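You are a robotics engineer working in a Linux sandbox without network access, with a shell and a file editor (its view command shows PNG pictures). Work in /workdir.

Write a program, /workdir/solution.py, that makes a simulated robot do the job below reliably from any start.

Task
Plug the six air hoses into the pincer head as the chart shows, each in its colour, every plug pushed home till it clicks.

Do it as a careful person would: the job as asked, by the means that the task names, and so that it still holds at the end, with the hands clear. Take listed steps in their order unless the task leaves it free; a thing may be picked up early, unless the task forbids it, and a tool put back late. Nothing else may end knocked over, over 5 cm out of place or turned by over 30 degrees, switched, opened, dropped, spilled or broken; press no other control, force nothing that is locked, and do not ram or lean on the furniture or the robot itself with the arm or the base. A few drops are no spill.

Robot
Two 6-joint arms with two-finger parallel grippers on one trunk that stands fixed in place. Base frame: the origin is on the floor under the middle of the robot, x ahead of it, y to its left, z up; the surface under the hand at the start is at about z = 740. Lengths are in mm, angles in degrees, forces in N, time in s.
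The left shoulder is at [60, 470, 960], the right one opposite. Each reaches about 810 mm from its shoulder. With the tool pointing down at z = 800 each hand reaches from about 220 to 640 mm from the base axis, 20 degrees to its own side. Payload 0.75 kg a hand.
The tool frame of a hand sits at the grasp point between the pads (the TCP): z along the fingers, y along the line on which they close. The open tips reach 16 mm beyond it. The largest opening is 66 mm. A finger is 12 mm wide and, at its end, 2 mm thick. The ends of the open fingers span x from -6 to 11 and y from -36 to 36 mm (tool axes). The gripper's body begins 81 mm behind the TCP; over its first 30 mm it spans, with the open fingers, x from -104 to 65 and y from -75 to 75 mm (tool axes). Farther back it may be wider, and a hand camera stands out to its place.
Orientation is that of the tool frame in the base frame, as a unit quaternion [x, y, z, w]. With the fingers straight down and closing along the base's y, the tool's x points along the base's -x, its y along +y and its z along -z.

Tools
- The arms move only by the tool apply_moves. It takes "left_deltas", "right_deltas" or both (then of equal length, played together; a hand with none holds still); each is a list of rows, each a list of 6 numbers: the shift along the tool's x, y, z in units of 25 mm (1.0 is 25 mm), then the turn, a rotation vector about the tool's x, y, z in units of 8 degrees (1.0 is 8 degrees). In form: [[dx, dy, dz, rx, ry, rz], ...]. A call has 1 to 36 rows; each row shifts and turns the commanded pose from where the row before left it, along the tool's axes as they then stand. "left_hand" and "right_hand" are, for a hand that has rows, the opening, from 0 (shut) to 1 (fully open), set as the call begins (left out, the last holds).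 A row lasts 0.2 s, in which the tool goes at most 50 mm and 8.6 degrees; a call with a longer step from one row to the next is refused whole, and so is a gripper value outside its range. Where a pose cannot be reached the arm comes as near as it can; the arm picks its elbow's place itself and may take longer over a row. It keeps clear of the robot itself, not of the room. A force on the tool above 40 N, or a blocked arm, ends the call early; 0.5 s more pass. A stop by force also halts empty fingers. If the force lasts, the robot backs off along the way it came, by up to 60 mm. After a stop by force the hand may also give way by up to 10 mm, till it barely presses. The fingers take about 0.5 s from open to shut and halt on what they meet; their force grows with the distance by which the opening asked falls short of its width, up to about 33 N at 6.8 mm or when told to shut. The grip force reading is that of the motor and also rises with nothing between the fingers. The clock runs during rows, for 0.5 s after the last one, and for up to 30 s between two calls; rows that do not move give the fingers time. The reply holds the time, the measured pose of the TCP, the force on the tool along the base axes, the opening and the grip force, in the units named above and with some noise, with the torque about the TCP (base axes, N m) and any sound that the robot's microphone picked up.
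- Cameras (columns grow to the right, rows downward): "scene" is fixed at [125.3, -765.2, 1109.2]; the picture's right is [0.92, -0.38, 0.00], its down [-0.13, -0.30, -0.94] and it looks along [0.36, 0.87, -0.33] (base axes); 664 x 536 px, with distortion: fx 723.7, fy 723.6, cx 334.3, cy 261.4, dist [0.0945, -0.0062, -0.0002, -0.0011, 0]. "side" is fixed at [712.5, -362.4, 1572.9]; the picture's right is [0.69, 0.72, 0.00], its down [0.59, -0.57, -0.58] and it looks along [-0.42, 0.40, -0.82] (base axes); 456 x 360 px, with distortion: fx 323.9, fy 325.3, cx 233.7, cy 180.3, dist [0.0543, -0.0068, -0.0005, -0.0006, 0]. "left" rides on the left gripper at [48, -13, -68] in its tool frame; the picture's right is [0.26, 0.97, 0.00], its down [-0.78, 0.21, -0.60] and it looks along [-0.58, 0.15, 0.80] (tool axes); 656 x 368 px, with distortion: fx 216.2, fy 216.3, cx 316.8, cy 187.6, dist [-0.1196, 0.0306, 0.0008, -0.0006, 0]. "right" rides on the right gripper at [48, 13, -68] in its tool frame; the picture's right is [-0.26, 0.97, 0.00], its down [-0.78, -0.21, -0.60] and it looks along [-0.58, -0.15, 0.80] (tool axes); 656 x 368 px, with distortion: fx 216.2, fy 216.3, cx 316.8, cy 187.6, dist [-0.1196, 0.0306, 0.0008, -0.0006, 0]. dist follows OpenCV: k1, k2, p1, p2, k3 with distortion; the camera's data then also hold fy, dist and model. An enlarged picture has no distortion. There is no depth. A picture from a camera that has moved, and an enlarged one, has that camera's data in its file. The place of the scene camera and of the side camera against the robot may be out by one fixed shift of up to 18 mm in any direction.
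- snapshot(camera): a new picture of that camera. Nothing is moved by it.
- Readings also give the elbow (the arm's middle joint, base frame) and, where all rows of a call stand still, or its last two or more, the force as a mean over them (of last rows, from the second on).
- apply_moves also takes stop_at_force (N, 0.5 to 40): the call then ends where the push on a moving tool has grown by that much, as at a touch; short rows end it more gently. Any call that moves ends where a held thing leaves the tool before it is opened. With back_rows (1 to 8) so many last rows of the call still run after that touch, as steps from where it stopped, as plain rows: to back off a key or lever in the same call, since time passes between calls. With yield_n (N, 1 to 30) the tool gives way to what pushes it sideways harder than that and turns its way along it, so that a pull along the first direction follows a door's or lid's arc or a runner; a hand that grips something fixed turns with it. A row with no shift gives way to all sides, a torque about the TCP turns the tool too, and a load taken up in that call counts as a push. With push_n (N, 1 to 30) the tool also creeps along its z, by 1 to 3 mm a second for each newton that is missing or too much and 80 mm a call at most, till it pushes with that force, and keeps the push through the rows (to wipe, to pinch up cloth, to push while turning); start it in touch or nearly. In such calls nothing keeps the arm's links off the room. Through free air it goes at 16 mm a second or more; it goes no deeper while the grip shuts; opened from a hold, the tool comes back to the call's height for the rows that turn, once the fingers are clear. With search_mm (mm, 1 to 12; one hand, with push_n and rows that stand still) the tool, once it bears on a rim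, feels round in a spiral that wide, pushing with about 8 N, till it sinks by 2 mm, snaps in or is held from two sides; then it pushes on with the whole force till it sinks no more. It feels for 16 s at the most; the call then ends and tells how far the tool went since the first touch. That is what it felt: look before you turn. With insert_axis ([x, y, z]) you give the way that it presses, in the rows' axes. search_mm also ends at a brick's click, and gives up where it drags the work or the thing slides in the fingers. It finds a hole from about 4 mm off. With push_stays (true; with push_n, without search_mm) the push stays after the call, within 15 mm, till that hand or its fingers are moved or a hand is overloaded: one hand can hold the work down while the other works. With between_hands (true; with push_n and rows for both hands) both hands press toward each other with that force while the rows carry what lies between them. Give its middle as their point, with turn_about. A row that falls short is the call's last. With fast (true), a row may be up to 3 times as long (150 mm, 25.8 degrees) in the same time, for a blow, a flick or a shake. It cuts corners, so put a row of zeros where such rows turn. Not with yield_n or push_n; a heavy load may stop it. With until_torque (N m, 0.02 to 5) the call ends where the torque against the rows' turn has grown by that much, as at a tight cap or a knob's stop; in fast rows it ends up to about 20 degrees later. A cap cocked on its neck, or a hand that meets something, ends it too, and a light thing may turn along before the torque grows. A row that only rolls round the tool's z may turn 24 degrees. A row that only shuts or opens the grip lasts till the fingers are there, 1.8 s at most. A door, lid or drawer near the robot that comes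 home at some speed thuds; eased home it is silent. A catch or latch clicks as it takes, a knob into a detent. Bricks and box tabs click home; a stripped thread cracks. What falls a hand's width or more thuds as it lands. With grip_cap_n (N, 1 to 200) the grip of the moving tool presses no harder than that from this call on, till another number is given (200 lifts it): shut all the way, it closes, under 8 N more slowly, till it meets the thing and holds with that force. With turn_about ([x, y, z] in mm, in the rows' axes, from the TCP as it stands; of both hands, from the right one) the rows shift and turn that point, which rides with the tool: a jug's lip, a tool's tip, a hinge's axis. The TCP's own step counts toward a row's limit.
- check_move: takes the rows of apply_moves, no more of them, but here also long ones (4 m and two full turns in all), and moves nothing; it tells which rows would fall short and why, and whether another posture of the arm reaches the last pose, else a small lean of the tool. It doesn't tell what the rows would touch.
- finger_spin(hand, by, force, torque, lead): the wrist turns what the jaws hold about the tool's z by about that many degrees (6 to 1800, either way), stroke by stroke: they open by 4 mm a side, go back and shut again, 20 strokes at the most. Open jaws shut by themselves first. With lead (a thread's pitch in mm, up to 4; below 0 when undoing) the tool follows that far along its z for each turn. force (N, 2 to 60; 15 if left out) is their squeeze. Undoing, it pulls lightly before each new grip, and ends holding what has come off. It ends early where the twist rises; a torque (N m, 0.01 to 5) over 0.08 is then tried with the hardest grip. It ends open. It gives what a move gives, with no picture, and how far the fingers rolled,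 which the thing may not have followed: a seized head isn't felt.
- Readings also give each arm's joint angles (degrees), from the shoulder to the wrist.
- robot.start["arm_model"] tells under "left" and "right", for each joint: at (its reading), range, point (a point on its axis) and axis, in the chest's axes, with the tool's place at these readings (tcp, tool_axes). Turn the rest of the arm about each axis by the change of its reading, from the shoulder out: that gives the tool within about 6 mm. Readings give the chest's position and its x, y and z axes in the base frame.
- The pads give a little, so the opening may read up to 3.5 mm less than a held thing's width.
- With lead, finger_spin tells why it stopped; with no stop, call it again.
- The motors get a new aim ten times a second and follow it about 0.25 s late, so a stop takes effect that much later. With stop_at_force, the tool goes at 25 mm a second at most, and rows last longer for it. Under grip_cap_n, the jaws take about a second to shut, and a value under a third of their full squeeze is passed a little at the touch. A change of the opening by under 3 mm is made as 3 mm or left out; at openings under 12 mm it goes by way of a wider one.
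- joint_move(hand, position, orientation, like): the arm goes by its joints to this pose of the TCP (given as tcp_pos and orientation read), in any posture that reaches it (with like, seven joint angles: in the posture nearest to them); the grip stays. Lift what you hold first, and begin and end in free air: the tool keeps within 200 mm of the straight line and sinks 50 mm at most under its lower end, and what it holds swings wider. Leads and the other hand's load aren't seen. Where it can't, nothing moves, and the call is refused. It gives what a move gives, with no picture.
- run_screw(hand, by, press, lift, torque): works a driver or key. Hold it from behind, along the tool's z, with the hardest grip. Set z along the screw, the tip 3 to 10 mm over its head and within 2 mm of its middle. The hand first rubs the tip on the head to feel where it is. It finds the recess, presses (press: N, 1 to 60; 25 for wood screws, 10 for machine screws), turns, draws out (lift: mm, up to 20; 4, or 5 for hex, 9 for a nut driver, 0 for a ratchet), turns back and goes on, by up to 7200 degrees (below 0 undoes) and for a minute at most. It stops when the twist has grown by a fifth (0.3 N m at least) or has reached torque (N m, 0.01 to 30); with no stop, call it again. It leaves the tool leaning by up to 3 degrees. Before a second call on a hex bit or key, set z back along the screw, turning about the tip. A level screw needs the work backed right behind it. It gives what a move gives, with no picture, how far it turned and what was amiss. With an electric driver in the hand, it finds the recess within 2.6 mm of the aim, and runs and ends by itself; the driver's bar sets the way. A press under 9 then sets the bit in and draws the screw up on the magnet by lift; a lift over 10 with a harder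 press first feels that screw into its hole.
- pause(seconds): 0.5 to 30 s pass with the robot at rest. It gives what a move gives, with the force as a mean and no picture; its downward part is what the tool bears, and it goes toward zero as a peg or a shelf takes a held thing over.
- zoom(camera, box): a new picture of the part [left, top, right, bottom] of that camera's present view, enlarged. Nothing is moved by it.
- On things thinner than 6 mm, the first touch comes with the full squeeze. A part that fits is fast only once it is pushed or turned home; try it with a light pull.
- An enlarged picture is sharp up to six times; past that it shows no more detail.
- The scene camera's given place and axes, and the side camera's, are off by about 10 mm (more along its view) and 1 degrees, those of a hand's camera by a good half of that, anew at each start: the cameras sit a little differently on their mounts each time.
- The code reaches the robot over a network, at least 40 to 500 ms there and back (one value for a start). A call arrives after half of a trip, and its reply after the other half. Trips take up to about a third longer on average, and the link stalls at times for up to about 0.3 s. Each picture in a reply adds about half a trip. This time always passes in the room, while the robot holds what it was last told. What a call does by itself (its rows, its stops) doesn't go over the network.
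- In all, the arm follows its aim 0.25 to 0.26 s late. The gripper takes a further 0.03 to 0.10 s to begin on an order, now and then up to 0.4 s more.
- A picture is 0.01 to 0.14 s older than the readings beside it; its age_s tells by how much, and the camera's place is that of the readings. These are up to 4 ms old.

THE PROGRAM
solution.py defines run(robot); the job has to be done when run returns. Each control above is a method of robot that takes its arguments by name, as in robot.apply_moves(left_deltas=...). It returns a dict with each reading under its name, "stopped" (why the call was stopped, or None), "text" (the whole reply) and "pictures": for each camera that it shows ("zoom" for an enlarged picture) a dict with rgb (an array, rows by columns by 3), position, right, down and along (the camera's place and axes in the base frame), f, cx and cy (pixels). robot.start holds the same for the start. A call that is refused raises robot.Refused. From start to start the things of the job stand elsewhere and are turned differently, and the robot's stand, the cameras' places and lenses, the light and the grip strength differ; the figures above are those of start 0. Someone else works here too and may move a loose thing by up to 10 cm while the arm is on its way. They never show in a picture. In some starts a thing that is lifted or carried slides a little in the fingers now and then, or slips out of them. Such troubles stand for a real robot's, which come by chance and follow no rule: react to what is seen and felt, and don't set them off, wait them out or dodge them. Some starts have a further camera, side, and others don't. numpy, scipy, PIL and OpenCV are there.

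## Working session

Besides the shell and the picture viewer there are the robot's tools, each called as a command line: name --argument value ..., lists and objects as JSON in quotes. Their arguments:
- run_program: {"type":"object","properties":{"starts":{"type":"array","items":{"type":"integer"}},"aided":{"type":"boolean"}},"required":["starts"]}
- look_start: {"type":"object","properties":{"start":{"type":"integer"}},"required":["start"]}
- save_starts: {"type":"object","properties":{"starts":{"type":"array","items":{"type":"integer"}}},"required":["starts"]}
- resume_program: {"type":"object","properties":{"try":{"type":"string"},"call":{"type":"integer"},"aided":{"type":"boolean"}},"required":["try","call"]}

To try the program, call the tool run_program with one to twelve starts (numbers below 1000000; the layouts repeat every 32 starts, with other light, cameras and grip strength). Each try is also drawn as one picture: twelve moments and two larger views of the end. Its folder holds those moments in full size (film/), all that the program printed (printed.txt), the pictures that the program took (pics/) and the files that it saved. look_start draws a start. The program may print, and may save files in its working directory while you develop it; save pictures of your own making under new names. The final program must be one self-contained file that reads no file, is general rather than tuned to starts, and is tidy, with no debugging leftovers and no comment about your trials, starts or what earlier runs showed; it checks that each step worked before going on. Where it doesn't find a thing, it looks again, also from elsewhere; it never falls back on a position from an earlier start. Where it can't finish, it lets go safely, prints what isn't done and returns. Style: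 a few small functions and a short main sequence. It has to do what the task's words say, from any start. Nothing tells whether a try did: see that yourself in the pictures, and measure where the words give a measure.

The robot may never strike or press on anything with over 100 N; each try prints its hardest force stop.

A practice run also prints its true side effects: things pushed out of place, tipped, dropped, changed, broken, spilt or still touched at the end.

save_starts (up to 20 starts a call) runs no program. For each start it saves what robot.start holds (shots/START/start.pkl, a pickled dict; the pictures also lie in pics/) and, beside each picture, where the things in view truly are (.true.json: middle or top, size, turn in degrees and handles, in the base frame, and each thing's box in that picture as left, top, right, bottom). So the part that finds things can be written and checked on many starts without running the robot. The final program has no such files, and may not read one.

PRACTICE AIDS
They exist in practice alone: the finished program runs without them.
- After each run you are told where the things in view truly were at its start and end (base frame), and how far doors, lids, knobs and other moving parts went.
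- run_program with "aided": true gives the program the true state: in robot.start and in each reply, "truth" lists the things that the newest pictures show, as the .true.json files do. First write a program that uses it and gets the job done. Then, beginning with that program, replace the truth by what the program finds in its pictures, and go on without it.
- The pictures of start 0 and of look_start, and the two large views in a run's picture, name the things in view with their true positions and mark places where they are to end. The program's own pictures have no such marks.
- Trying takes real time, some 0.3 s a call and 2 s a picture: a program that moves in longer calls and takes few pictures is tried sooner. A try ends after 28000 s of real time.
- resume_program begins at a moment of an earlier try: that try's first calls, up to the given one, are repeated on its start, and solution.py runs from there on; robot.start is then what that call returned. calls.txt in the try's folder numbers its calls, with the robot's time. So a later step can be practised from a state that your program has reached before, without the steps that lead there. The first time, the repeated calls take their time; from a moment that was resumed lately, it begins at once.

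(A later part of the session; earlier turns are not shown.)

```bash
cd /workdir; cat src/00_head.py src/10_geo.py src/20_kin.py src/30_arm.py src/40_view.py
```

```text
import contextlib
import functools

import cv2
import numpy as np
from scipy.optimize import least_squares, linear_sum_assignment
from scipy.spatial.transform import Rotation
import pickle  #D
np.set_printoptions(suppress=True, precision=1, linewidth=200)  #D
LOG = open('log.txt', 'a')  #D
def log(*a): print(*a, file=LOG, flush=True)  #D

# The chart in working order: the middle pincer first, and red before the blue that arches over it.
CHART = [("3", "TOE red"), ("5", "TOE blue"), ("2", "LEFT red"), ("1", "LEFT blue"), ("4", "RIGHT red"), ("6", "RIGHT blue")]
SPARE = "4"  # while it is free, a plug can stand in this port to change hands

# The head's frame: origin in the middle of the numbered row, x towards the pincers, z up.
PORTS = {str(i + 1): (0, 100 - 40 * i) for i in range(6)}
PORTS.update({f"{name} {colour}": (x, y) for colour, x in (("red", 67), ("blue", 132))
              for name, y in (("LEFT", 95), ("TOE", 0), ("RIGHT", -95))})
PORTS = {name: np.array([x, y, 0.0]) for name, (x, y) in PORTS.items()}
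HOLES = np.array(list(PORTS.values()))
TABLE = -43.0
# Solid parts as (x from, x to, y from, y to, top).
BLOCKS = np.array([(-52, 215, -148, 148, -35), (-47, 16, -118, 118, 0)]
                  + [(50, 148, y - 18, y + 18, 0) for y in (-95, 0, 95)]
                  + [(148, 215, y - 14, y + 14, -6) for y in (-95, 0, 95)], float)
CHART_ROOM = np.array([(x, 450, -260, 260, top) for x, top in ((255, 55), (295, 155), (335, 240))], float)


# ---------------------------------------------------------------- geometry

X, Y, Z = np.eye(3)


def frame(R=np.eye(3), p=(0, 0, 0)):
    M = np.eye(4)
    M[:3, :3], M[:3, 3] = R, p
    return M


def inv(M):
    return frame(M[:3, :3].T, -M[:3, :3].T @ M[:3, 3])


def rot(axis, degrees=1):
    return cv2.Rodrigues(np.radians(degrees) * np.asarray(axis, float))[0]


def to_vec(M):
    return np.r_[M[:3, 3], np.degrees(cv2.Rodrigues(M[:3, :3])[0].ravel())]


def from_vec(v):
    return frame(rot(v[3:]), v[:3])


def apply(M, points):
    return np.asarray(points) @ M[:3, :3].T + M[:3, 3]


def shifted(M, v):
    return frame(M[:3, :3], M[:3, 3] + v)


def norm(v):
    return np.linalg.norm(v, axis=-1)


def unit(v):
    return v / (norm(v)[..., None] + 1e-12)


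def heading(v):
    return np.degrees(np.arctan2(v[1], v[0]))


def leaning(yaw, tilt, roll=0):
    """Fingers down, leaning by tilt towards yaw; the camera is underneath at roll 0, on top at 180."""
    return rot(Z, yaw) @ rot(Y, -tilt) @ np.diag([-1.0, 1, -1]) @ rot(Z, roll)


# ---------------------------------------------------------------- kinematics

SIGN = {"left": -1, "right": 1}
UPPER, FORE, HAND = np.hypot(300, 60), 300.0, 199.7
LOW, HIGH = np.array([[-170, -100, 5, -168, 12, -168], [170, 68, 172, 168, 121, 168.0]])
REACH = 596
STAND = np.array([172, 825])  # the robot's own stand reaches this far ahead and this high
STIFFNESS = np.array([50, 270, 225, 45, 45, 15.0])


def shoulder(side):
    return np.array([60, -470 * SIGN[side], 960.0])


def forward(side, q):
    s = SIGN[side]
    upper = rot(Z, s * q[0]) @ rot(Y, q[1])
    fore = upper @ rot(Y, q[2])
    R = fore @ rot(Z, s * q[3]) @ rot(Y, q[4]) @ rot(Z, s * q[5])
    return frame(R, shoulder(side) + upper @ [60, 0, 300] + FORE * fore[:, 2] + HAND * R[:, 2])


def inverse(side, M):
    """Joint angles with the elbow up and the wrist unflipped; a pose too far away is approached."""
    s, w = SIGN[side], M[:3, 3] - HAND * M[:3, 2] - shoulder(side)
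    d = min(norm(w), REACH + 6)
    zenith = np.arctan2(norm(w[:2]), w[2])
    upper = np.degrees(zenith - np.arccos((UPPER ** 2 + d * d - FORE ** 2) / (2 * UPPER * d)) - np.arctan(0.2))
    fore = np.degrees(zenith + np.arccos((FORE ** 2 + d * d - UPPER ** 2) / (2 * FORE * d)))
    R = (rot(Z, heading(w)) @ rot(Y, fore)).T @ M[:3, :3]
    return np.array([s * heading(w), upper, fore - upper, s * heading(R[:2, 2]),
                     np.degrees(np.arccos(np.clip(R[2, 2], -1, 1))), s * heading(R[2, :2] * [-1, 1])])


def lead_for(side, q, point, force):
    """Degrees by which the joints must be aimed ahead for a point of the tool to push with this force."""
    torques = [(apply(forward(side, q + e), point) - apply(forward(side, q - e), point)) @ force / 1000 / np.radians(2)
               for e in np.eye(6)]
    return np.degrees(torques / STIFFNESS)


@functools.lru_cache
def hand_outline(opening):
    """Points on the hand's outer edges in the tool frame."""
    w, edges = opening / 2, []
    for y in (-27, 0, 27):
        edges += [[(-40, y, -80), (-104, y, -98), (-116, y, -121), (-75, y, -140), (-35, y, -200)],
                  [(30, y, -75), (54, y, -72), (62, y, -83), (35, y, -200)]]
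    for s, t in ((1, 1), (1, -1), (-1, 1), (-1, -1)):
        edges += [[(4 + 5 * t, s * (w + 2), 16), (3 + 13 * t, s * (w + 13), -13), (28 * t, s * (w + 21), -50),
                   (24 * t, 77 * s, -73), (24 * t, 77 * s, -99)], [(4 + 5 * t, s * w, 16), (28 * t, s * w, -50)]]
    return np.vstack([np.linspace(a, b, 6) for edge in edges for a, b in zip(edge, edge[1:])])


# ---------------------------------------------------------------- arms

class Trouble(Exception):
    """A step did not work out."""


def camera_pose(picture):
    U, _, V = np.linalg.svd(np.array([picture["right"], picture["down"], picture["along"]]).T)
    return frame(U @ V, picture["position"])


class Arm:
    """One arm in the head's frame. Its true pose is the reading corrected by the calibration."""

    def __init__(self, robot, side, plugged):
        self.robot, self.side, self.sign, self.plugged = robot, side, SIGN[side], plugged
        self.lens, self.gaps = robot.start["pictures"][side], [np.zeros(3)]
        self.read(robot.start)
        self.base, self.offsets = frame(p=(-400, 0, TABLE - 740)), np.zeros(6)
        turn = inv(self.tcp) @ camera_pose(self.lens)
        self.mount = self.nominal_mount = frame(turn[:3, :3], (47.5, 12.6 * self.sign, -67.6))
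        self.other = self.held = self.port = self.pushing = None
        self.misses = []

    def read(self, reply):
        """Take in a reply. The TCP's reading is shifted to agree with the places that pictures give."""
        turn = Rotation.from_quat(reply[self.side + "_orientation"]).as_matrix()
        self.tcp = frame(turn, reply[self.side + "_tcp_pos"])
        self.reading = inverse(self.side, shifted(self.tcp, np.median(self.gaps, 0)))
        self.force = np.array(reply.get(self.side + "_mean force", reply[self.side + "_contact_force"]))
        self.width = reply[self.side + "_gripper_width"]
        self.reply = reply

    @property
    def q(self):
        return self.reading + self.offsets

    @property
    def pose(self):
        return self.at(self.q)

    @property
    def plug(self):
        """The held plug in the head's frame (held is the same in the tool's frame)."""
        return self.held.moved(self.pose)

    def at(self, q):
        return self.base @ forward(self.side, q)

    def joints(self, M):
        return inverse(self.side, inv(self.base) @ M)

    def azimuth(self, point):
        """The heading from the shoulder to a point."""
        return heading(point - apply(self.base, shoulder(self.side)))

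    def room(self, M):
        """About how many degrees the arm is from a joint limit or from its stand; negative if out of reach."""
        reading = self.joints(M) - self.offsets
        stretch = REACH - norm(apply(inv(self.base) @ M, -HAND * Z) - shoulder(self.side))
        stand = (apply(forward(self.side, reading), hand_outline(66))[:, [0, 2]] - STAND).max(1).min()
        return min((reading - LOW).min(), (HIGH - reading).min(), stretch / 2, stand / 2)

    def with_wrist(self, q, position):
        """Keep the wrist angles of q and bring the TCP to position with the first three joints."""
        q = q.copy()
        for _ in range(10):
            q[:3] += 0.7 * (self.joints(frame(self.at(q)[:3, :3], position)) - q)[:3]
        return q

    def rows(self, waypoints, step, start=None):
        """Rows through joint waypoints. Starting from the measured pose takes up what the joints lag."""
        rows, q0 = [], self.reading if start is None else start - self.offsets
        for q1 in np.reshape(waypoints, (-1, 6)) - self.offsets:
            gap = to_vec(inv(forward(self.side, q0)) @ forward(self.side, q1))
            n = int(max(norm(gap[:3]) / step, norm(gap[3:]) / 6.5, abs(q1 - q0).max() / 10)) + 1
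            poses = [forward(self.side, q) for q in np.linspace(q0, q1, n + 1)]
            rows += [(to_vec(inv(a) @ b) / [25, 25, 25, 8, 8, 8]).tolist() for a, b in zip(poses, poses[1:])]
            q0 = q1
        self.target = self.at(q0 + self.offsets)[:3, 3]  #D
        return rows

    def play(self, waypoints, opening=None, still=1, step=30, start=None):
        options = {} if opening is None else {self.side + "_hand": opening / 66}
        send({self: self.rows(waypoints, step, start)}, still, **options)

    def line(self, M):
        """Joint waypoints that take the TCP along a straight line."""
        gap = to_vec(inv(self.pose) @ M)
        n = int(max(norm(gap[:3]) / 20, norm(gap[3:]) / 6)) + 1
        return [self.joints(self.pose @ from_vec(gap * k / n)) for k in range(1, n + 1)]

    def straight(self, M, **options):
        self.play(self.line(M), **options)

    def settle(self, M, tolerance=1.0, tries=5):
        """Reach M precisely. Every joint arrives the way it turns in a descent, so its friction repeats."""
        q = self.joints(M)
        rise = self.joints(shifted(M, 8 * Z)) - q
        back = q + rise + np.where(abs(rise) > 0.05, np.sign(rise), -1) * [1.2, 1.0, 0.9, 1.0, 1.0, 1.0]
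        for attempt in range(tries):
            start = self.q if attempt < 2 else (self.q + q) / 2
            self.play([back, back, *np.linspace(back, q, 4)], start=start)
            if norm((self.pose[:3, 3] - M[:3, 3]) * [1, 1, 0.6]) < tolerance:
                break

    def zoom(self, box):
        """An undistorted picture with the calibrated camera pose."""
        picture = self.robot.zoom(camera=self.side, box=[int(b) for b in box])["pictures"]["zoom"]
        tcp = camera_pose(picture) @ inv(self.nominal_mount)
        self.gaps.append(tcp[:3, 3] - self.tcp[:3, 3])
        reading = inverse(self.side, tcp)
        return View(picture, reading, self.at(reading + self.offsets) @ self.mount)

    def look(self, point, radius):
        """An enlarged picture round a point."""
        p = apply(inv(self.pose @ self.mount), point)
        rows, columns = self.lens["rgb"].shape[:2]
        half = np.clip(radius * self.lens["f"] / p[2], 55, 240) * np.array([1, rows / columns])
        middle = p[:2] / p[2] * self.lens["f"] + [self.lens["cx"], self.lens["cy"]]
        middle = np.clip(middle, half, [columns, rows] - half)
        return self.zoom(np.r_[middle - half, middle + half])


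def send(rows, still=1, **options):
    """Play the rows of one arm or of both. A stop, or a plug that is no longer held, is trouble."""
    first = next(iter(rows))
    count = max(map(len, rows.values())) + still
    for i in range(0, count, 36):
        deltas = {arm.side + "_deltas": (own + [[0.0] * 6] * count)[i:min(i + 36, count)] for arm, own in rows.items()}
        try:
            reply = first.robot.apply_moves(**deltas, **options)
        except first.robot.Refused as refusal:
            raise Trouble(f"a move was refused: {refusal}")
        for arm in (first, first.other):
            arm.read(reply)
        odd = [l for l in reply['text'].split('\n') if not l.startswith(('time_s', 'left_', 'right_', 'chest', 'left joints', 'right joints'))]  #D
        for a in rows: log('  ', a.side[0], reply['time_s'], 'p', a.pose[:3, 3], 'e', a.pose[:3, 3] - a.target, 'F', a.force, 'q', a.q.round().astype(int), 'w', a.width, reply['stopped'] or '', *odd)  #D
        if "snap" in reply["text"] and first.pushing:
            first.plugged[first.pushing] = True
        lost = [arm for arm in (first, first.other) if arm.held and arm.width < 8]
        for arm in lost:
            arm.held = None
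        if lost or reply["stopped"]:
            raise Trouble(reply["stopped"] or "a plug slipped out of the fingers")


def both_arms(robot):
    plugged = {}  # the ports with a plug in them, and whether it has clicked
    left, right = Arm(robot, "left", plugged), Arm(robot, "right", plugged)
    left.other, right.other = right, left
    return {"left": left, "right": right}


# ---------------------------------------------------------------- pictures

class View:
    """A picture and the pose of the camera that took it."""

    def __init__(self, picture, reading, pose):
        self.rgb, self.f = picture["rgb"], picture["f"]
        self.centre = np.array([picture["cx"], picture["cy"]])
        self.reading, self.pose = reading, pose
        self.smooth = cv2.GaussianBlur(self.rgb.astype(np.float32), (0, 0), 0.8)

    @property
    def eye(self):
        return self.pose[:3, 3]

    def project(self, points, pose=None):
        p = apply(inv(self.pose if pose is None else pose), points)
        return p[..., :2] / np.maximum(p[..., 2:], 1) * self.f + self.centre

    def rays(self, pixels):
        p = (np.asarray(pixels, float) - self.centre) / self.f
        return np.concatenate([p, np.ones_like(p[..., :1])], -1) @ self.pose[:3, :3].T

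    def on_level(self, pixels, z):
        d = self.rays(pixels)
        return self.eye + d * (z - self.eye[2]) / d[..., 2:]

    def sample(self, pixels, image=None):
        """Colours (or another image) at these pixels; NaN outside the picture."""
        image = self.smooth if image is None else image
        u = pixels.reshape(-1, pixels.shape[-2], 2).astype(np.float32)
        parts = [cv2.remap(image, v, None, cv2.INTER_LINEAR, borderValue=(np.nan,) * 3)
                 for v in np.array_split(u, len(u) // 30000 + 1)]
        return np.concatenate(parts).reshape(pixels.shape[:-1] + image.shape[2:])


def dark_spots(view, size=27):
    """Centres of small, dark, elliptical spots."""
    grey = cv2.GaussianBlur(view.rgb.astype(np.float32).max(2), (0, 0), 0.7)
    around = cv2.morphologyEx(grey, cv2.MORPH_CLOSE, cv2.getStructuringElement(cv2.MORPH_ELLIPSE, (size, size)))
    mask = ((grey < 0.68 * around) & (around > 50)).astype(np.uint8)
    spots = []
    for contour in cv2.findContours(mask, cv2.RETR_LIST, cv2.CHAIN_APPROX_NONE)[0]:
        if len(contour) >= 8:
            middle, (a, b), _ = cv2.fitEllipse(contour)
            if 0.3 * b < a and b < size and abs(cv2.contourArea(contour) / (np.pi * a * b / 4) - 1) < 0.1:
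                spots.append(middle)
    return np.reshape(spots, (-1, 2))


def hole_contrast(view, port):
    """How much brighter it is all round a port than in its middle: about 1 with a plug in it, over 2 if it is open."""
    middles = PORTS[port] + np.stack(np.meshgrid([-1, 0, 1], [-1, 0, 1], [0]), -1).reshape(-1, 1, 3)
    rim = np.array([rot(Z, angle) @ X for angle in range(0, 360, 30)])
    inner, outer = (np.nan_to_num(view.sample(view.project(middles + r * rim))).min(-1) for r in (1.5, 5.3))
    return (np.percentile(outer, 20, axis=1) / (inner.max(1) + 1)).max()


def match_holes(view, camera, spots, index):
    """Refine the camera's pose in the head's frame, given the spot that shows each hole (-1: none)."""
    seen = index >= 0
    fit = least_squares(lambda v: (view.project(HOLES[seen], camera @ from_vec(v)) - spots[index[seen]]).ravel(),
                        np.zeros(6), loss="soft_l1", f_scale=0.4)
    camera = camera @ from_vec(fit.x)
    gaps = norm(view.project(HOLES, camera)[:, None] - spots)
    return camera, np.where(gaps.min(1) < 1.5, gaps.argmin(1), -1)


def find_head(view):
    """The camera's pose in the head's frame from the pattern of the ports, or None."""
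    spots = dark_spots(view)
    if len(spots) < 6:
        return None
    seen = view.on_level(spots, 0) @ [1, 1j, 0]
    model, matches = HOLES @ [1, 1j, 0], set()
    for a, b in zip(*np.triu_indices(len(model), 1)):
        scale = (seen - seen[:, None]) / (model[b] - model[a])
        for i, j in zip(*np.nonzero((abs(abs(scale) - 1) < 0.22) & (abs(np.angle(scale)) < 0.5))):
            gaps = abs((seen[i] + scale[i, j] * (model - model[a]))[:, None] - seen)
            matches.add((np.clip(1 - gaps.min(1) / 8, 0, 1).sum(), tuple(np.where(gaps.min(1) < 8, gaps.argmin(1), -1))))
    best, most = None, 5
    for index in list(dict.fromkeys(index for _, index in sorted(matches, reverse=True)))[:5]:
        camera, index = view.pose, np.array(index)
        for _ in range(2):
            if (index >= 0).sum() >= 5:
                camera, index = match_holes(view, camera, spots, index)
        found = index >= 0
        if found.sum() > most and found[6:].sum() >= 2 and found[:6].sum() >= 2:
            best, most = camera, found.sum()
    return best
```

```bash
cd /workdir; cat src/50_plug.py src/60_cell.py src/65_find.py src/68_plan.py
```

```text
# ---------------------------------------------------------------- plugs

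TINT = {"red": np.array([1.0, -0.7, -0.3]), "blue": np.array([-0.8, -0.1, 0.9])}
TIP, SHOULDER, RADIUS = 21.0, 9.0, 6.8
HUE, DARK, ANY = range(3)


class Plug:
    """A plug's colour, its centre, and its axis, which points to the tip."""

    def __init__(self, colour, centre, axis, score=0):
        self.colour, self.centre, self.axis, self.score = colour, centre, axis, score

    def at(self, s):
        return self.centre + s * self.axis

    def moved(self, M):
        return Plug(self.colour, apply(M, self.centre), M[:3, :3] @ self.axis, self.score)
    def __repr__(self): return f'{self.colour}{self.centre}h{heading(self.axis):.0f}p{np.degrees(np.arcsin(self.axis[2])):.0f}s{self.score:.2f}'  #D


def plug_edges():
    """Edges of a plug: along its axis, radius, place across it, outward step (along, radial), kind."""
    edges = []
    for t in np.linspace(-0.8, 0.8, 7):
        edges += [(s, RADIUS, t, out, 0, kind) for s, out, kind in ((-8, 1, HUE), (3, -1, DARK), (5, 1, DARK), (9, 1, ANY))]
    for t in (-1, 1):
        edges += [(s, RADIUS, t, 0, 1, HUE) for s in (-16.5, -15, -13, -11, -9.5)]
        edges += [(s, RADIUS + s + 18, t, -0.7, 0.7, HUE) for s in (-19, -20)]
        edges += [(s, RADIUS, t, 0, 1, DARK) for s in (3.7, 4.3)] + [(s, RADIUS, t, 0, 1, ANY) for s in (6, 7, 8)]
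        edges += [(s, 2.95, t, 0, 1, ANY) for s in (12, 14, 16, 18)] + [(20, 2, t, 0.7, 0.7, ANY)]
    return np.array(edges, float)


EDGES = plug_edges()


def on_plug(eye, centre, axis, places):
    """Points on the side of the plug that faces the eye, for many poses at once."""
    centre, axis = centre[..., None, :], axis[..., None, :]
    towards = eye - centre - ((eye - centre) * axis).sum(-1, keepdims=True) * axis
    s, r, t = places.T[:3, :, None]
    angle = np.arcsin(t) * (1 - 2 / np.pi * r / np.maximum(norm(towards)[..., None], 20))
    return centre + s * axis + r * (np.cos(angle) * unit(towards) + np.sin(angle) * np.cross(axis, unit(towards)))


def edge_strength(view, colour, centre, axis, width):
    """For each pose and edge, how clearly the picture shows it (about 0 to 1)."""
    width = max(width, 1.2 * np.median(norm(centre - view.eye)) / view.f)
    step = np.c_[EDGES[:, 3:5], np.zeros(len(EDGES))] * width
    inner, outer = (view.sample(view.project(on_plug(view.eye, centre, axis, EDGES[:, :3] + k * step))) for k in (-1, 1))
    change = np.nan_to_num(np.log((inner + 12) / (outer + 12)))
    return np.tanh(np.select([EDGES[:, 5] == HUE, EDGES[:, 5] == DARK],
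                             [change @ TINT[colour] / 0.6, -change.mean(-1) / 0.5], norm(change) / 0.8))


def fit_plug(views, guess, spread, penalty=lambda centres, axes: 0, rounds=20):
    """Search round a guess for the pose whose edges show best in these views."""
    random = np.random.default_rng(0)
    mean, cov = np.r_[guess.centre, guess.axis], np.diag(np.square(np.repeat(spread, 3)))
    for width in np.r_[np.geomspace(1.2, 0.22, rounds - 4), [0.22] * 4]:
        poses = random.multivariate_normal(mean, cov, 500)
        poses[0] = mean
        poses[:, 3:] = unit(poses[:, 3:])
        scores = np.mean([edge_strength(view, guess.colour, poses[:, :3], poses[:, 3:], width) for view in views], (0, 2))
        best = np.argsort(penalty(poses[:, :3], poses[:, 3:]) - scores)[:40]
        mean = poses[best].mean(0)
        cov = 0.25 * cov + 0.9 * np.cov(poses[best].T)
    return Plug(guess.colour, mean[:3], unit(mean[3:]), scores[best].mean())


# ---------------------------------------------------------------- moving about

def ground(points, plugged=(), margin=0, wary=False):
    """Height of the solids under these points, grown sideways by margin; if wary, with the hoses and the chart."""
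    plugs = [(x - 7, x + 7, y - 7, y + 7, 31 + 50 * wary) for x, y, _ in (PORTS[name] for name in plugged)]
    boxes = np.vstack([BLOCKS, *plugs, *CHART_ROOM[:3 * wary]])
    p = np.asarray(points)[..., None, :2]
    inside = ((p > boxes[:, [0, 2]] - margin) & (p < boxes[:, [1, 3]] + margin)).all(-1)
    return np.where(inside, boxes[:, 4], TABLE).max(-1)


def clearance(M, opening, *surroundings):
    """Height of the hand above the things under it."""
    points = apply(M, hand_outline(opening))
    return (points[:, 2] - ground(points, *surroundings)).min()


def route(arm, M, shares, gap):
    """Joint waypoints to M: the TCP on a straight line, raised where the hand needs it."""
    joints, line = arm.q + np.outer(shares, arm.joints(M) - arm.q), arm.pose[:3, 3] + np.outer(shares, (M - arm.pose)[:3, 3])
    lack = [gap - clearance(arm.at(arm.with_wrist(q, p)), arm.width, arm.plugged, 20, True) for q, p in zip(joints, line)]
    steps = abs(np.arange(len(shares)) - np.arange(len(shares))[:, None])
    lift = np.clip((lack - 15.0 * np.maximum(steps - 1, 0)).max(1), 0, None)
    if lift.max() > 0: log('route', arm.side, len(shares), 'lift', lift.max().round(), lift[0].round(), lift[-1].round())  #D
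    return [arm.with_wrist(q, p + up * Z) for q, p, up in zip(joints, line, lift)] + [joints[-1]]


def travel(goals, gap=25, opening=None, still=1, gently=False):
    """Take one arm or both through free air to their goals; gently, so that what hangs from a hand does not swing."""
    n = 2 + int(max(max(norm((M - arm.pose)[:3, 3]) / 25, abs(arm.joints(M) - arm.q).max() / 5.5) for arm, M in goals.items()))
    shares = np.polyval([6, -15, 10, 0, 0, 0], np.linspace(0, 1, 34)) if gently else np.linspace(0, 1, n)
    options = {arm.side + "_hand": opening / 66 for arm in goals if opening and not arm.held}
    send({arm: arm.rows(route(arm, M, shares, gap), 30) for arm, M in goals.items()}, still, **options)


def overlook(arm, x=50, y=260):
    """A pose from which the hand's camera looks down on a place; y counts towards the arm's own side."""
    poses = (frame(leaning(yaw * arm.sign, 42, 180), (x - back, -(y + 100) * arm.sign, 150))
             for yaw in (90, 70) for back in (0, 30, 60, 90))
    return max(poses, key=lambda M: min(arm.room(M), 4))


def park(*arms):
    """Take these arms out of the way, to where they see the loose hoses."""
    goals = {arm: overlook(arm) for arm in arms}
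    if any(norm((M - arm.pose)[:3, 3]) > 20 for arm, M in goals.items()):
        travel(goals, gap=60, opening=66, still=3)


# ---------------------------------------------------------------- calibration

def locate_head(arms):
    """Find the head roughly and make it the origin for both arms. Gives the arm that saw it."""
    for side, x, y in (("left", 0, 40), ("right", 0, -40), ("left", 70, 110), ("right", 70, -110),
                       ("left", -60, 0), ("right", -60, 0)):
        arm = arms[side]
        travel({arm: frame(leaning(20 * arm.sign, 10), (x, y, 170))}, opening=66, still=3)
        view = arm.zoom([100, 0, 540, 250])
        camera = find_head(view)
        if camera is not None:
            change = camera @ inv(view.pose)
            for each in arms.values():
                each.base = frame(rot(Z, heading(change[:2, 0])), change[:3, 3] * [1, 1, 0]) @ each.base
            return arm
        park(arm)
    raise Trouble("the pincer head was not found")


def facing(arm, R, point, distance, aside=0):
    """The tool pose with turn R whose camera sees the point above the fingers."""
    return frame(R, point - R @ apply(arm.mount, distance * unit(np.array([aside, -0.35, 1]))))


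def calibrate(arm):
    """Look at the ports from many sides; fit the arm's base, joint offsets and camera mount to that."""
    sightings = []
    for yaw, tilt, roll in ((-30, 5, 0), (0, 30, 0), (0, 0, 0), (20, -20, 0), (50, 10, 0), (80, 30, 0), (90, 0, 0),
                            (110, 15, 0), (130, 25, 0), (130, 10, 180), (130, 40, 180), (100, 20, 180),
                            (95, 45, 180), (70, 40, 180), (0, 45, 180), (-10, 25, 180)):
        poses = [facing(arm, leaning(yaw * arm.sign, tilt, roll), np.array([x, y * arm.sign, 0]), distance)
                 for x, y, distance in ((50, -10, 190), (40, -40, 170), (40, -60, 210), (30, -70, 160), (0, -100, 190))]
        poses = [M for M in poses if arm.room(M) > 3 and clearance(M, 66, (), 30, True) > 50]
        if poses:
            travel({arm: poses[0]}, gap=55, opening=66, still=3)
            view = arm.zoom([110, 0, 530, 236])
            sightings.append((view.reading, find_head(view)))
    log('sight', [int(c is not None) for r, c in sightings])  #D
    sightings = [(reading, camera) for reading, camera in sightings if camera is not None]
    if len(sightings) < 4:
        raise Trouble(f"the {arm.side} hand's camera did not see the head often enough")

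    def residuals(x):
        gaps = [to_vec(inv(from_vec(x[:6]) @ arm.base @ forward(arm.side, reading + x[6:12])
                           @ arm.nominal_mount @ from_vec(x[12:])) @ camera) for reading, camera in sightings]
        likely = [30, 30, 5, 0.5, 0.5, 5] + [1, 1, 1, 2, 2, 2] + [6, 6, 8, 0.8, 0.8, 0.8]
        return np.r_[np.ravel(np.multiply(gaps, [5, 5, 5, 20, 20, 20])), x / likely]

    fit = least_squares(residuals, np.zeros(18), loss="soft_l1", f_scale=2)
    x = fit.x
    arm.base, arm.offsets, arm.mount = from_vec(x[:6]) @ arm.base, x[6:12], arm.nominal_mount @ from_vec(x[12:])
    log('cal', arm.side, len(sightings), inv(arm.base)[:3, 3], x, 'res %.2f %.2f' % (np.median(abs(fit.fun[:-18])) / 5, abs(fit.fun[:-18]).max() / 5))  #D


def set_up(arms):
    park(*arms.values())
    first = locate_head(arms)
    for arm in sorted(arms.values(), key=lambda a: a is not first):
        calibrate(arm)
        park(arm)


# ---------------------------------------------------------------- finding loose plugs

def sleeve_spots(view, colour, distance):
    """Pixels where there is a patch of this colour as thick as a plug's sleeve."""
    scale = view.f / distance
    tint = np.clip(view.smooth @ TINT[colour] / np.percentile(view.smooth, 75), 0, None).astype(np.float32)
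    disc = lambda mm: cv2.getStructuringElement(cv2.MORPH_ELLIPSE, (int(mm * scale) | 1,) * 2)
    thick = cv2.morphologyEx(tint, cv2.MORPH_OPEN, disc(6))
    patch = cv2.GaussianBlur(thick - cv2.morphologyEx(thick, cv2.MORPH_OPEN, disc(24)), (0, 0), 2 * scale)
    rows, columns = np.nonzero((patch == cv2.dilate(patch, disc(16))) & (patch > 0.06))
    return np.c_[columns, rows][np.argsort(-patch[rows, columns])[:14]]


def resting(centres, axes):
    """A mild penalty for poses in which a plug would not lie flat on what is under it."""
    return 0.03 * np.tanh(abs(centres[:, 2] - ground(centres) - RADIUS) / 4) + 0.03 * np.tanh(abs(axes[:, 2]) / 0.1)


def plug_at(view, colour, pixel):
    """The best lying plug whose sleeve is at this pixel."""
    sleeves = [view.on_level(pixel, level + RADIUS) for level in (0, -35, TABLE)]
    sleeve = next((p for p in sleeves if ground(p, (), 3) + RADIUS >= p[2] - 1), sleeves[-1])
    poses = np.array([np.r_[sleeve + rot(Z, a) @ [13.5 + along, across, 0], rot(Z, a) @ X]
                      for a in range(0, 360, 12) for along in (-3, -1.5, 0, 1.5, 3) for across in (-2, 0, 2)])
    best = poses[edge_strength(view, colour, poses[:, :3], poses[:, 3:], 1.3).mean(1).argmax()]
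    return fit_plug([view], Plug(colour, best[:3], best[3:]), (1.5, 0.1), resting, rounds=10)


def lying_plugs(arm, colour):
    """The plugs of this colour that lie under the hand's camera."""
    view = arm.zoom([90, 0, 566, 268])
    plugs = [plug_at(view, colour, pixel) for pixel in sleeve_spots(view, colour, view.eye[2] - TABLE)]
    keep(view, 'survey', plugs)  #D
    return [plug for plug in plugs if plug.score > 0.33 and plug.centre[0] < 315 and ground(plug.centre, arm.plugged, 12) <= 0]


def survey(arms, colour, place):
    """The loose plugs of this colour that the arms see from where they are parked, or over another place."""
    plugs = []
    for arm in arms.values():
        if place:
            travel({arm: overlook(arm, *place)}, still=3)
        plugs += lying_plugs(arm, colour)
        park(arm)
    plugs.sort(key=lambda plug: -plug.score)
    return [plug for i, plug in enumerate(plugs) if all(norm(plug.centre - better.centre) > 15 for better in plugs[:i])]


def hanging_plug(views, colour, near):
    """The best plug that hangs near this point, or None. The second view tells how far it is from the first."""
    first, second = views
    distance, plugs = norm(first.eye - near), []
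    for ray in unit(first.rays(sleeve_spots(first, colour, distance))):
        axes = [rot(ray, angle) @ -Z for angle in (0, -35, 35)]
        guesses = [Plug(colour, first.eye + distance * ray + 13.5 * axis, axis) for axis in axes]
        seen = max((fit_plug([first], guess, (6, 0.1), rounds=14) for guess in guesses), key=lambda plug: plug.score)
        if seen.score > 0.25:
            centres = first.eye + np.outer(distance + np.arange(-70, 70), unit(seen.centre - first.eye))
            centre = centres[edge_strength(second, colour, centres, seen.axis + 0 * centres, 1.2).mean(1).argmax()]
            plugs.append(fit_plug(views, Plug(colour, centre, seen.axis), (1.5, 0.1)))
    log('hanging', near, plugs)  #D
    return max((plug for plug in plugs if plug.score > 0.36), key=lambda plug: plug.score, default=None)


# ---------------------------------------------------------------- choosing how to hold things

FINGER_END, GRIP_AT, OPENING, HOVER, RELAY_COST = np.array([4.0, 0, 16.3]), -4.0, 24, 130, 50
GOOD_GRIP = Plug(None, np.array([8.5, 0, 14]), unit(np.array([0.743, 0, 0.669])))


def grasp_pose(plug, lean, bank):
    """The tool leans by lean towards the lying plug's tip and is banked about the plug's axis."""
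    pitch = np.degrees(np.arcsin(plug.axis[2]))
    R = rot(plug.axis, bank) @ leaning(heading(plug.axis), lean + pitch, 180)
    down = unit(R[:, 2] - (R[:, 2] @ plug.axis) * plug.axis)
    depth = RADIUS - 0.3 - 5 * abs(np.sin(np.radians(lean))) - (OPENING / 2 - 1) * abs(np.sin(np.radians(bank)))
    return frame(R, plug.at(GRIP_AT) + depth * down - R @ FINGER_END)


def best_grasp(arm, plug):
    """The cost and the style of the best way to take a lying plug. Only a lean of 42 will do for plugging in."""
    options = [(np.inf, None)]
    for lean, extra in ((42, 0), (20, 34), (0, 30), (-20, 40)):
        for bank in (0, -8, 8, -16, 16, -24, 24)[:7 if extra else 5]:
            M = grasp_pose(plug, lean, bank)
            if min(arm.room(M), arm.room(shifted(M, 30 * Z))) > 3 and clearance(M, OPENING, arm.plugged, 4) > -3:
                options.append((abs(bank) + extra, (lean, bank)))
    return min(options, key=lambda option: option[0])


def holding(held, yaw, tip, axis=-Z):
    """The tool pose, leaning towards yaw, that gives the held plug this axis and puts its tip at this point."""
    R = leaning(yaw, 90 - heading(held.axis[[0, 2]]))
    R = rot(np.degrees(np.cross(R @ held.axis, axis))) @ R
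    return frame(R, tip - R @ held.at(TIP))


def hovering(M):
    """From where to come down to M: above it and towards the arm, so as to stay beside the finished hoses."""
    return shifted(M, HOVER * Z - 45 * unit(M[:3, 2] * [1, 1, 0]))


def gap_towards(arm, port, direction):
    """How far from this port the next plug is in this direction."""
    others = (PORTS[name] - PORTS[port] for name in arm.plugged if name != port)
    return min((v @ direction for v in others if v @ direction > 0 and norm(np.cross(v, direction)) < 30), default=np.inf)


def best_yaw(arm, port, neighbours=None, held=GOOD_GRIP, taking=False):
    """The cost and the direction of the best way for this arm to lean over a port and push.
    In taking a plug out, the fingers must not pass over another plug: they would shut round its hose too."""
    neighbours = [PORTS[name] for name in neighbours or arm.plugged if name != port]
    options, outline = [(np.inf, None)], hand_outline(OPENING)
    for yaw in range(-10 * arm.sign, 121 * arm.sign, 10 * arm.sign):
        M = holding(held, yaw, PORTS[port] - 13 * Z)
        room = min(arm.room(M), arm.room(hovering(M)), arm.room(shifted(M, -30 * Z)) + 1)
        if room > 2:
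            points = apply(M, outline[outline[:, 2] < -20])
            crowding = sum(np.exp(-(norm((points - p)[:, :2]) + 0.4 * (points[:, 2] - 30)).min() / 15) for p in neighbours)
            trapping = taking and gap_towards(arm, port, rot(Z, yaw) @ -X) < 110
            options.append((100 * crowding + 200 * trapping + 60 / room + abs(abs(yaw) - 70) / 15, yaw))
    return min(options, key=lambda option: option[0])


def efforts(arms, hoses):
    """What each end of each of these hoses, done in turn, costs in either hand. A row end can change hands."""
    cost, neighbours = {}, list(arms["left"].plugged)
    for number, ring in hoses:
        neighbours += [number, ring]
        cost.update({(arm, port): min(best_yaw(arm, port, neighbours)[0], 400) for arm in arms.values() for port in (number, ring)})
        if SPARE not in neighbours:
            cost.update({(arm, number): min(cost[arm, number], cost[arm.other, number] + RELAY_COST) for arm in arms.values()})
    return cost


def pair_up(plugs):
    """Group the plugs by hose. Each comes with the side on which its partner lies: 1 left, -1 right, 0 unknown."""
    groups, rest = [], list(plugs)
    while rest:
        plug = rest.pop(0)
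        groups.append([(plug, 0)])
        for other in rest:
            along, across = (other.centre - plug.centre) @ np.array([plug.axis, np.cross(Z, plug.axis)]).T
            if abs(along) < 20 and 30 < abs(across) < 62 and other.axis @ plug.axis > 0.8:
                groups[-1] = [(plug, np.sign(across)), (other, -np.sign(across))]
                rest.remove(other)
                break
    return groups


def ways_to_begin(arms, group, hoses, cost):
    """For each of these hoses, the best (cost, arm, plug, style, ports) to make it from this group of plugs."""
    ways = {hose: [(1000, None)] for hose in hoses}
    for plug, side in group:
        doubt = 250 * max(0, 0.45 - plug.score) + 60 * (ground(plug.centre, (), 5) > TABLE) + max(0, plug.centre[0] - 220) / 2
        for arm in arms.values():
            grasp, style = best_grasp(arm, plug)
            misses = sum(norm(plug.centre - place) < 15 for place in arm.misses)
            for hose in hoses:
                for way, (own, other) in ((1, hose), (-1, hose[::-1])):
                    twist = 100 if side == -way * arm.sign else 40 * (side == 0)
                    toppling = (way < 0) * (50 if "TOE" in own else 10)  # a middle hose would fall on other ports
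                    total = grasp + doubt + 50 * misses + twist + toppling + cost[arm, own] + cost[arm.other, other]
                    ways[hose].append((total, arm, plug, style, (own, other)))
    return [min(ways[hose], key=lambda way: way[0]) for hose in hoses]


def choose(arms, plugs, hoses):
    """How to begin the first hose so that suitable ones are left for the others of its colour, or None."""
    cost = efforts(arms, hoses)
    alike = [hose for hose in hoses if colour_of(hose) == colour_of(hoses[0])]
    table = [ways_to_begin(arms, group, alike, cost) for group in pair_up(plugs)]
    totals = np.reshape([[way[0] for way in row] for row in table], (-1, len(alike)))
    log('plugs', plugs, '\n', totals.T)  #D
    rows, columns = linear_sum_assignment(totals - 1000 * (np.arange(len(alike)) == 0))
    ways = [table[row][0] for row in rows[columns == 0]]
    return next((way[1:] for way in ways if way[1]), None)


def colour_of(hose):
    return hose[1].split()[1]
```

```bash
cd /workdir; cat src/70_pick.py src/75_insert.py
```

```text
# ---------------------------------------------------------------- picking a hose up

def shut_on(arm, plug):
    """Shut the fingers and make sure that the plug is between them."""
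    arm.play([], opening=0, still=5)
    if not 10 < arm.width < 14.5:
        raise Trouble("the fingers missed the plug")
    held = plug.moved(inv(arm.pose))
    arm.held = Plug(plug.colour, held.centre * [1, 0, 1], unit(held.axis * [1, 0, 1]))
    log('shut', arm.held.centre, arm.held.axis * 10)  #D


def draw_away(arm, M):
    """Rise to M by stages. If a hose holds the hand down, go most of the way back. Tells whether it got there."""
    origin, aim = arm.pose, arm.q
    for stage in np.array_split(arm.line(M), 3):
        arm.play(stage, start=aim)
        aim = stage[-1]
        if arm.force[2] < -8:
            log('SNAG')  #D
            arm.straight(shifted(origin, (M - origin)[:3, 3] * [0.55, 0.55, 0.25]), start=aim)
            return False
    return True


def get_free(arm):
    """Slip a hose off the hand: slide sideways, away from the head's middle, and rise; or else another way."""
    M = shifted(arm.pose, max(0, 55 - arm.pose[2, 3]) * Z)
    ahead = unit(M[:3, 2] * [1, 1, 0])
    across = np.cross(ahead, Z)
    aside = across * np.sign(across @ (M[:3, 3] - 50 * X))
    for slide, further, tipping in ((50 * aside, -40, 0), (23 * ahead, 47, 20), (-50 * aside, -40, 0)):
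        with contextlib.suppress(Trouble):
            arm.straight(shifted(M, slide))
            if draw_away(arm, frame(rot(across, tipping) @ M[:3, :3], M[:3, 3] + slide + further * ahead + 85 * Z)):
                return


def let_go(arm):
    """Open the fingers and draw them back."""
    arm.held = None
    arm.play([], opening=max(arm.width, 28), still=3)
    arm.pushing = None
    if not draw_away(arm, shifted(arm.pose, -60 * arm.pose[:3, 2] + 30 * Z)):
        get_free(arm)


def pick(arm, plug, style):
    """Check a lying plug from close by and take it. Tells whether there was one."""
    arm.misses.append(plug.centre)
    travel({arm: shifted(grasp_pose(plug, *style), 30 * Z)}, gap=15, opening=OPENING, still=3)
    view = arm.look(plug.centre, 50)
    log('near', arm.side, plug, style)  #D
    plug = fit_plug([view], plug, (3, 0.1), resting)
    log('near', plug); keep(view, 'near', plug)  #D
    if plug.score < 0.4:
        return False
    M = grasp_pose(plug, *style)
    arm.settle(shifted(M, 16 * Z), 1.5)
    arm.straight(M, step=5)
    shut_on(arm, plug)
    arm.misses.pop()
    arm.straight(shifted(arm.pose, 60 * Z), step=15)
    return True


def pick_hose(arms, hoses):
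    """Take a loose hose for the first of these by one plug, looking in further places if need be."""
    for place in (None, None, (70, 30), (170, 340), (-60, 340)):
        park(*arms.values())
        choice = choose(arms, survey(arms, colour_of(hoses[0]), place), hoses)
        if choice:
            arm, plug, style, (arm.port, arm.other.port) = choice
            if pick(arm, plug, style):
                return
    raise Trouble(f"no loose {colour_of(hoses[0])} hose was found")


# ---------------------------------------------------------------- getting the other end

def meeting_place(arm):
    """Where the free end of a hose is to hang: between the arms, above the finished hoses."""
    return apply((arm.base + arm.other.base) / 2, (350, 0, 0)) * [1, 1, 0] + 215 * Z


def curving(arm):
    """Which way along x the hose is to curve from this arm's plug."""
    return 1 if arm.port.isdigit() else -1


def hanging_pose(arm):
    """The tool pose from which the hose, curving its own way, hangs down to the meeting place."""
    R = leaning(80 * arm.sign, 85, 90 * arm.sign * curving(arm))
    return frame(R, meeting_place(arm) + 305 * Z + 55 * (R @ arm.held.axis) * [1, 1, 0] - R @ arm.held.centre)


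def beside_head(arm):
    """A place on this arm's side of the head."""
    return np.array([meeting_place(arm)[0], -260 * arm.sign, 0])


def hang(arm):
    """Draw the hose up slowly beside the head, then carry it to the meeting place."""
    places = np.linspace(arm.pose[:3, 3], beside_head(arm), 8) * [1, 1, 0]
    stages = ([frame(leaning(50 * arm.sign, tilt, 90 * arm.sign * curving(arm)), place + z * Z) for tilt, z in ((10, 230), (50, 545))]
              for place in places)
    for M in max(stages, key=lambda poses: min(6, *map(arm.room, poses))):
        if M[2, 3] > arm.pose[2, 3] + 60:
            travel({arm: M}, gently=M[2, 3] > 300)
    travel({arm: hanging_pose(arm)}, gently=True)


def close_in(arm, M, *distances):
    """Come up to the pose M along the open fingers, halting at these distances from it."""
    travel({arm: M @ frame(p=-55 * Z)}, gap=0, opening=32)
    for distance in distances:
        arm.straight(M @ frame(p=-distance * Z), step=6)


def catching_pose(arm, plug):
    """The hand is banked, so that its housing passes beside the hose; the pads set the plug straight."""
    poses = []
    for yaw in (75, 60, 45, 90):
        axis = unit(plug.axis - 0.3 * curving(arm) * arm.sign * rot(Z, yaw * arm.sign) @ Y)
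        poses.append(holding(GOOD_GRIP, yaw * arm.sign, plug.at(-6) + (TIP + 6) * axis, axis))
    return max(poses, key=lambda M: min(arm.room(M), arm.room(M @ frame(p=-55 * Z)), 8))


def catch(arm):
    """Take the plug that hangs from the other hand, and bring that hand down beside this one."""
    for nearer, higher, swing_time in ((0, 0, 2), (0, 65, 2), (90, 30, 6), (0, 0, 20), (-70, 30, 2), (0, 120, 2), (0, -60, 2)):
        spot, views = meeting_place(arm) + [0, -nearer * arm.sign, higher], []
        for yaw, wait in ((45, swing_time), (85, 0.5)):
            travel({arm: facing(arm, leaning(yaw * arm.sign, 48), spot, 200)}, opening=66)
            arm.robot.pause(seconds=wait)
            views.append(arm.look(spot, 100))
            keep(views[-1], 'hang', spot)  #D
        plug = hanging_plug(views, arm.other.held.colour, spot)
        if plug:
            break
    else:
        raise Trouble("the hose's free end was not seen")
    close_in(arm, catching_pose(arm, plug), 32, 14, 0)
    shut_on(arm, plug)
    travel({arm.other: frame(leaning(-75 * arm.sign, 48), plug.centre + [70 * curving(arm), 110 * arm.sign, 20])})


def hand_over(arm):
    """Let the other hand lift the hose, and leave this hand's plug hanging under it."""
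    R = leaning(75 * arm.sign, 60)
    travel({arm.other: hanging_pose(arm.other), arm: frame(R, meeting_place(arm) + 25 * Z - R @ arm.held.centre)})
    peek(arm, meeting_place(arm) + 150 * Z, 300, 'scene')  #D
    let_go(arm)


def twist(arm):
    """By how many degrees the held plug is turned from the grip for plugging in."""
    return abs(heading(arm.held.axis[[0, 2]]) - heading(GOOD_GRIP.axis[[0, 2]]))


def put_down(arm):
    """Lay the held plug down: beside the head, or straight below the hand if the hose's other end is not free."""
    tied = arm.other.held or arm.plugged.keys() & {arm.port, arm.other.port}
    M = arm.pose if tied else frame(leaning(70 * arm.sign, 48), beside_head(arm))
    travel({arm: shifted(M, (15 - clearance(M, OPENING, arm.plugged, 10)) * Z)}, gap=0, gently=True)
    let_go(arm)


# ---------------------------------------------------------------- plugging in

FINGER_CORNER = np.array([9, 0, 16.3])
PUSHES = [(8, 0), (14, 0), (19, 0), (23, 0), (25, 2), (26, 4), (28, 2), (30, 0), (32, 0)]
PULLS = [(-6, 0), (-10, 2), (-14, 4), (-18, 4), (-22, 4), (-26, 4), (-30, 4)]


def watching(arm, point, yaw):
    """A pose from which this arm sees, past its own plug, a point that the other one leans over at this yaw."""
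    R = leaning(arm.sign * max(65, 120 - abs(yaw)), 48)
    poses = (facing(arm, R, point, distance, -0.33 * arm.sign) for distance in (200, 230, 260))
    return max(poses, key=lambda M: min(arm.room(M), 3))


def measure(arm):
    """Find with both cameras how the plug sits in the fingers; put it down if that will not do."""
    plug, tool = arm.plug, arm.pose
    views = [eye.look(plug.centre, 46) for eye in (arm, arm.other)]
    between_pads = lambda centres, axes: (apply(inv(tool), centres)[:, 1] / 8) ** 2 + (axes @ tool[:3, 1] / 0.3) ** 2
    fits = [fit_plug(views, plug, spread, between_pads) for spread in ((1, 0.03), (2.5, 0.1), (4, 0.2))]
    arm.held = max(fits, key=lambda fit: fit.score).moved(inv(tool))
    log('held', arm.held.centre, 'tip', arm.held.at(TIP), 'ang %.1f %.1f' % (heading(arm.held.axis[[0, 2]]), np.degrees(arm.held.axis[1])), [round(float(f.score), 2) for f in fits])  #D
    for v in views: keep(v, 'held', arm.plug)  #D
    if arm.held.score < 0.24 or twist(arm) > 24:
        put_down(arm)
        raise Trouble("the plug did not sit properly in the fingers")


def press(arm, point, steps, limit):
    """Push a point of the tool straight down (or pull it up), step by step, till the TCP passes this height or the
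    plug clicks; tells whether it came to that. A step is a force, and a side force that goes round to free a jam."""
    M, aim, side = arm.pose, arm.q, np.zeros(3)
    for force, wiggle in [*steps, (0, 0)]:
        off = arm.pose[:3, 3] - M[:3, 3]
        there = arm.pose[2, 3] > limit if steps[0][0] < 0 else arm.pose[2, 3] < limit or arm.plugged.get(arm.pushing)
        if there or abs(arm.force[2]) > 35:
            force = wiggle = 0
        if not wiggle:
            side = np.clip(side - 0.6 * off * [1, 1, 0], -5, 5) * (force != 0)
        q = arm.joints(shifted(M, (off[2] - np.sign(force)) * Z))
        sides = [side] + [side + wiggle * rot(Z, a) @ X for a in range(0, 361, 30) if wiggle] + [side]
        start, aims = aim, [q + lead_for(arm.side, q, point, each - force * Z) for each in sides]
        arm.play([*np.linspace(start, aims[0], 3)[1:], *aims[1:]], start=start)
        log('     press', force, 'sunk %.1f' % (M[2, 3] - arm.pose[2, 3]), side, wiggle)  #D
        aim = aims[-1]
        if force == 0:
            return there


def lean_over(arm, port, **options):
    """The direction in which this arm is to lean over a port."""
    yaw = best_yaw(arm, port, **options)[1]
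    log('PORT', port, arm.side, yaw, round(min(best_yaw(arm, port, **options)[0], 999)), arm.reply['time_s'])  #D
    if yaw is None:
        raise Trouble(f"port {port} is out of reach")
    return yaw


def standing(arm, port, colour=None):
    """The plug that is in this port."""
    return Plug(colour, PORTS[port] + (TIP - (12 if arm.plugged.get(port) else 7.5)) * Z, -Z)


def feel_for_port(arm, M):
    """Set the plug's tip down at M, and else round about it, till it sinks in. Tells whether it did."""
    for radius, count in ((0, 1), (2.2, 6), (4.2, 10)):
        for angle in np.arange(count) * 360 / count:
            aim = shifted(M, radius * rot(Z, angle) @ X)
            arm.settle(shifted(aim, 3 * Z), 0.8)
            if not radius: keep(arm.look(PORTS[arm.pushing] + 15 * Z, 60), 'above', arm.plug, PORTS[arm.pushing]); log('above', arm.plug.at(TIP) - PORTS[arm.pushing])  #D
            arm.straight(shifted(aim, -3 * Z), step=2)
            press(arm, arm.held.at(TIP), [(4, 0)], M[2, 3] - 6.5)
            if arm.plug.at(TIP)[2] < -2:
                press(arm, arm.held.at(TIP), [(8, 0), (12, 0), (12, 2)], M[2, 3] - 6.5)
                return arm.plug.at(TIP)[2] < -5
            log('PECK', radius, angle, arm.plug.at(TIP) - PORTS[arm.pushing])  #D
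    return False


def start_plug(arm, port):
    """Bring the held plug over a port, push it in as far as it goes easily, let go, and see that it stays."""
    hole, yaw, arm.pushing = PORTS[port], lean_over(arm, port, held=arm.held), port
    M, ahead = hovering(holding(arm.held, yaw, hole)), rot(Z, yaw) @ X
    if arm.other.pose[2, 3] < 130:  # rise above the hoses' arches before crossing them
        travel({arm.other: hovering(arm.other.pose)})
    travel({arm: M, arm.other: watching(arm.other, apply(M, arm.held.centre), yaw)}, still=3)
    measure(arm)
    if arm.other.held:  # draw the hose away from this hand's housing
        travel({arm.other: shifted(arm.other.pose, 100 * ahead - 25 * Z)})
    M = holding(arm.held, yaw, hole)
    # Come in low and go a little too far: that pushes aside a hose that leans over the port.
    arm.straight(shifted(M, (14 if gap_towards(arm, port, -ahead) > 150 else 40) * Z - 45 * ahead), step=15)
    arm.straight(shifted(M, 14 * Z + min(20, gap_towards(arm, port, ahead) - 30) * ahead), step=10)
    if not feel_for_port(arm, M):
        raise Trouble(f"the plug did not enter port {port}")
    log('started', arm.plug.at(TIP) - hole)  #D
    arm.plugged.setdefault(port, False)
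    let_go(arm)
    view = arm.look(hole + 12 * Z, 46)
    log('stands', '%.2f' % hole_contrast(view, port)); keep(view, 'stands', port)  #D
    if hole_contrast(view, port) > 1.5:
        del arm.plugged[port]
        raise Trouble(f"the plug did not stay in port {port}")


def take_out(arm, port, colour):
    """Take the plug that is in a port and pull it out."""
    plug = standing(arm, port, colour)
    M = holding(GOOD_GRIP, lean_over(arm, port, taking=True), plug.at(TIP))
    close_in(arm, M, 14)
    arm.settle(M, 1.2, 3)
    try:
        shut_on(arm, plug)
    finally:
        if arm.width < 10:
            del arm.plugged[port]
    arm.pushing = port
    if not press(arm, arm.held.at(TIP), PULLS, M[2, 3] + (16 if arm.plugged[port] else 7)):
        raise Trouble(f"the plug is stuck in port {port}")
    del arm.plugged[port]
    arm.pushing = None
    arm.straight(shifted(M, 50 * Z), step=8)


def sweep(arm, port):
    """Move the held plug's tip from a port to all four sides, to shove away a hose that lies there."""
    yaw = lean_over(arm, port)
    M = holding(arm.held, yaw, PORTS[port] + 3.5 * Z)
    for direction in (rot(Z, yaw + angle) @ X for angle in (180, 90, -90, 0)):
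        arm.settle(M, 1.5, 3)
        arm.straight(shifted(M, min(22, gap_towards(arm, port, direction) - 26) * direction), step=6)
        arm.straight(shifted(arm.pose, 25 * Z), step=8)


def run_up(arm, port, M):
    """From where to come in to M: level if there is room, so as to push a leaning hose up rather than down."""
    back = -unit(M[:3, 2] * [1, 1, 0])
    room = gap_towards(arm, port, back) - 120 if norm((M - arm.pose)[:3, 3]) > 100 else 0
    starts = (shifted(M, distance * back + 8 * Z) for distance in (120, 80) if distance < room)
    return next((start for start in starts if arm.room(start) > 2), M @ frame(p=-55 * Z))


def shut_behind(arm, port):
    """Shut the fingers round the hose just above a started plug; gives that pose, or None if the hose was missed.
    A second try comes in beside the plug itself and rises, to get under a hose that is bent over."""
    R = leaning(lean_over(arm, port), 48)
    M = frame(R, standing(arm, port).at(-TIP - 4) + unit(R[:, 2] * [1, 1, 0]) - R @ FINGER_CORNER)
    for entry, opening in ((M, 22), (shifted(M, -24 * Z), 30)):
        travel({arm: run_up(arm, port, entry)}, gap=0, opening=opening)
        arm.straight(shifted(entry, 8 * Z), step=12)
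        arm.settle(M, 1.2, 3)
        arm.play([], opening=0, still=4)
        if arm.width > 0.8:
            return M
        log('MISSED')  #D
        let_go(arm)


def push_home(arm, port, colour):
    """Push on the back of a started plug till it clicks. If it doesn't, take it out and clear the port."""
    M = shut_behind(arm, port)
    if M is not None:
        arm.straight(shifted(M, -7 * Z), step=2)
        log('contact', arm.pose[:3, 3] - M[:3, 3])  #D
        arm.pushing = port
        press(arm, FINGER_CORNER, PUSHES, M[2, 3] - 13)
        let_go(arm)
    if not arm.plugged[port]:
        take_out(arm, port, colour)
        sweep(arm, port)
        raise Trouble(f"the plug in port {port} did not click")
    log('HOME', port)  #D
```

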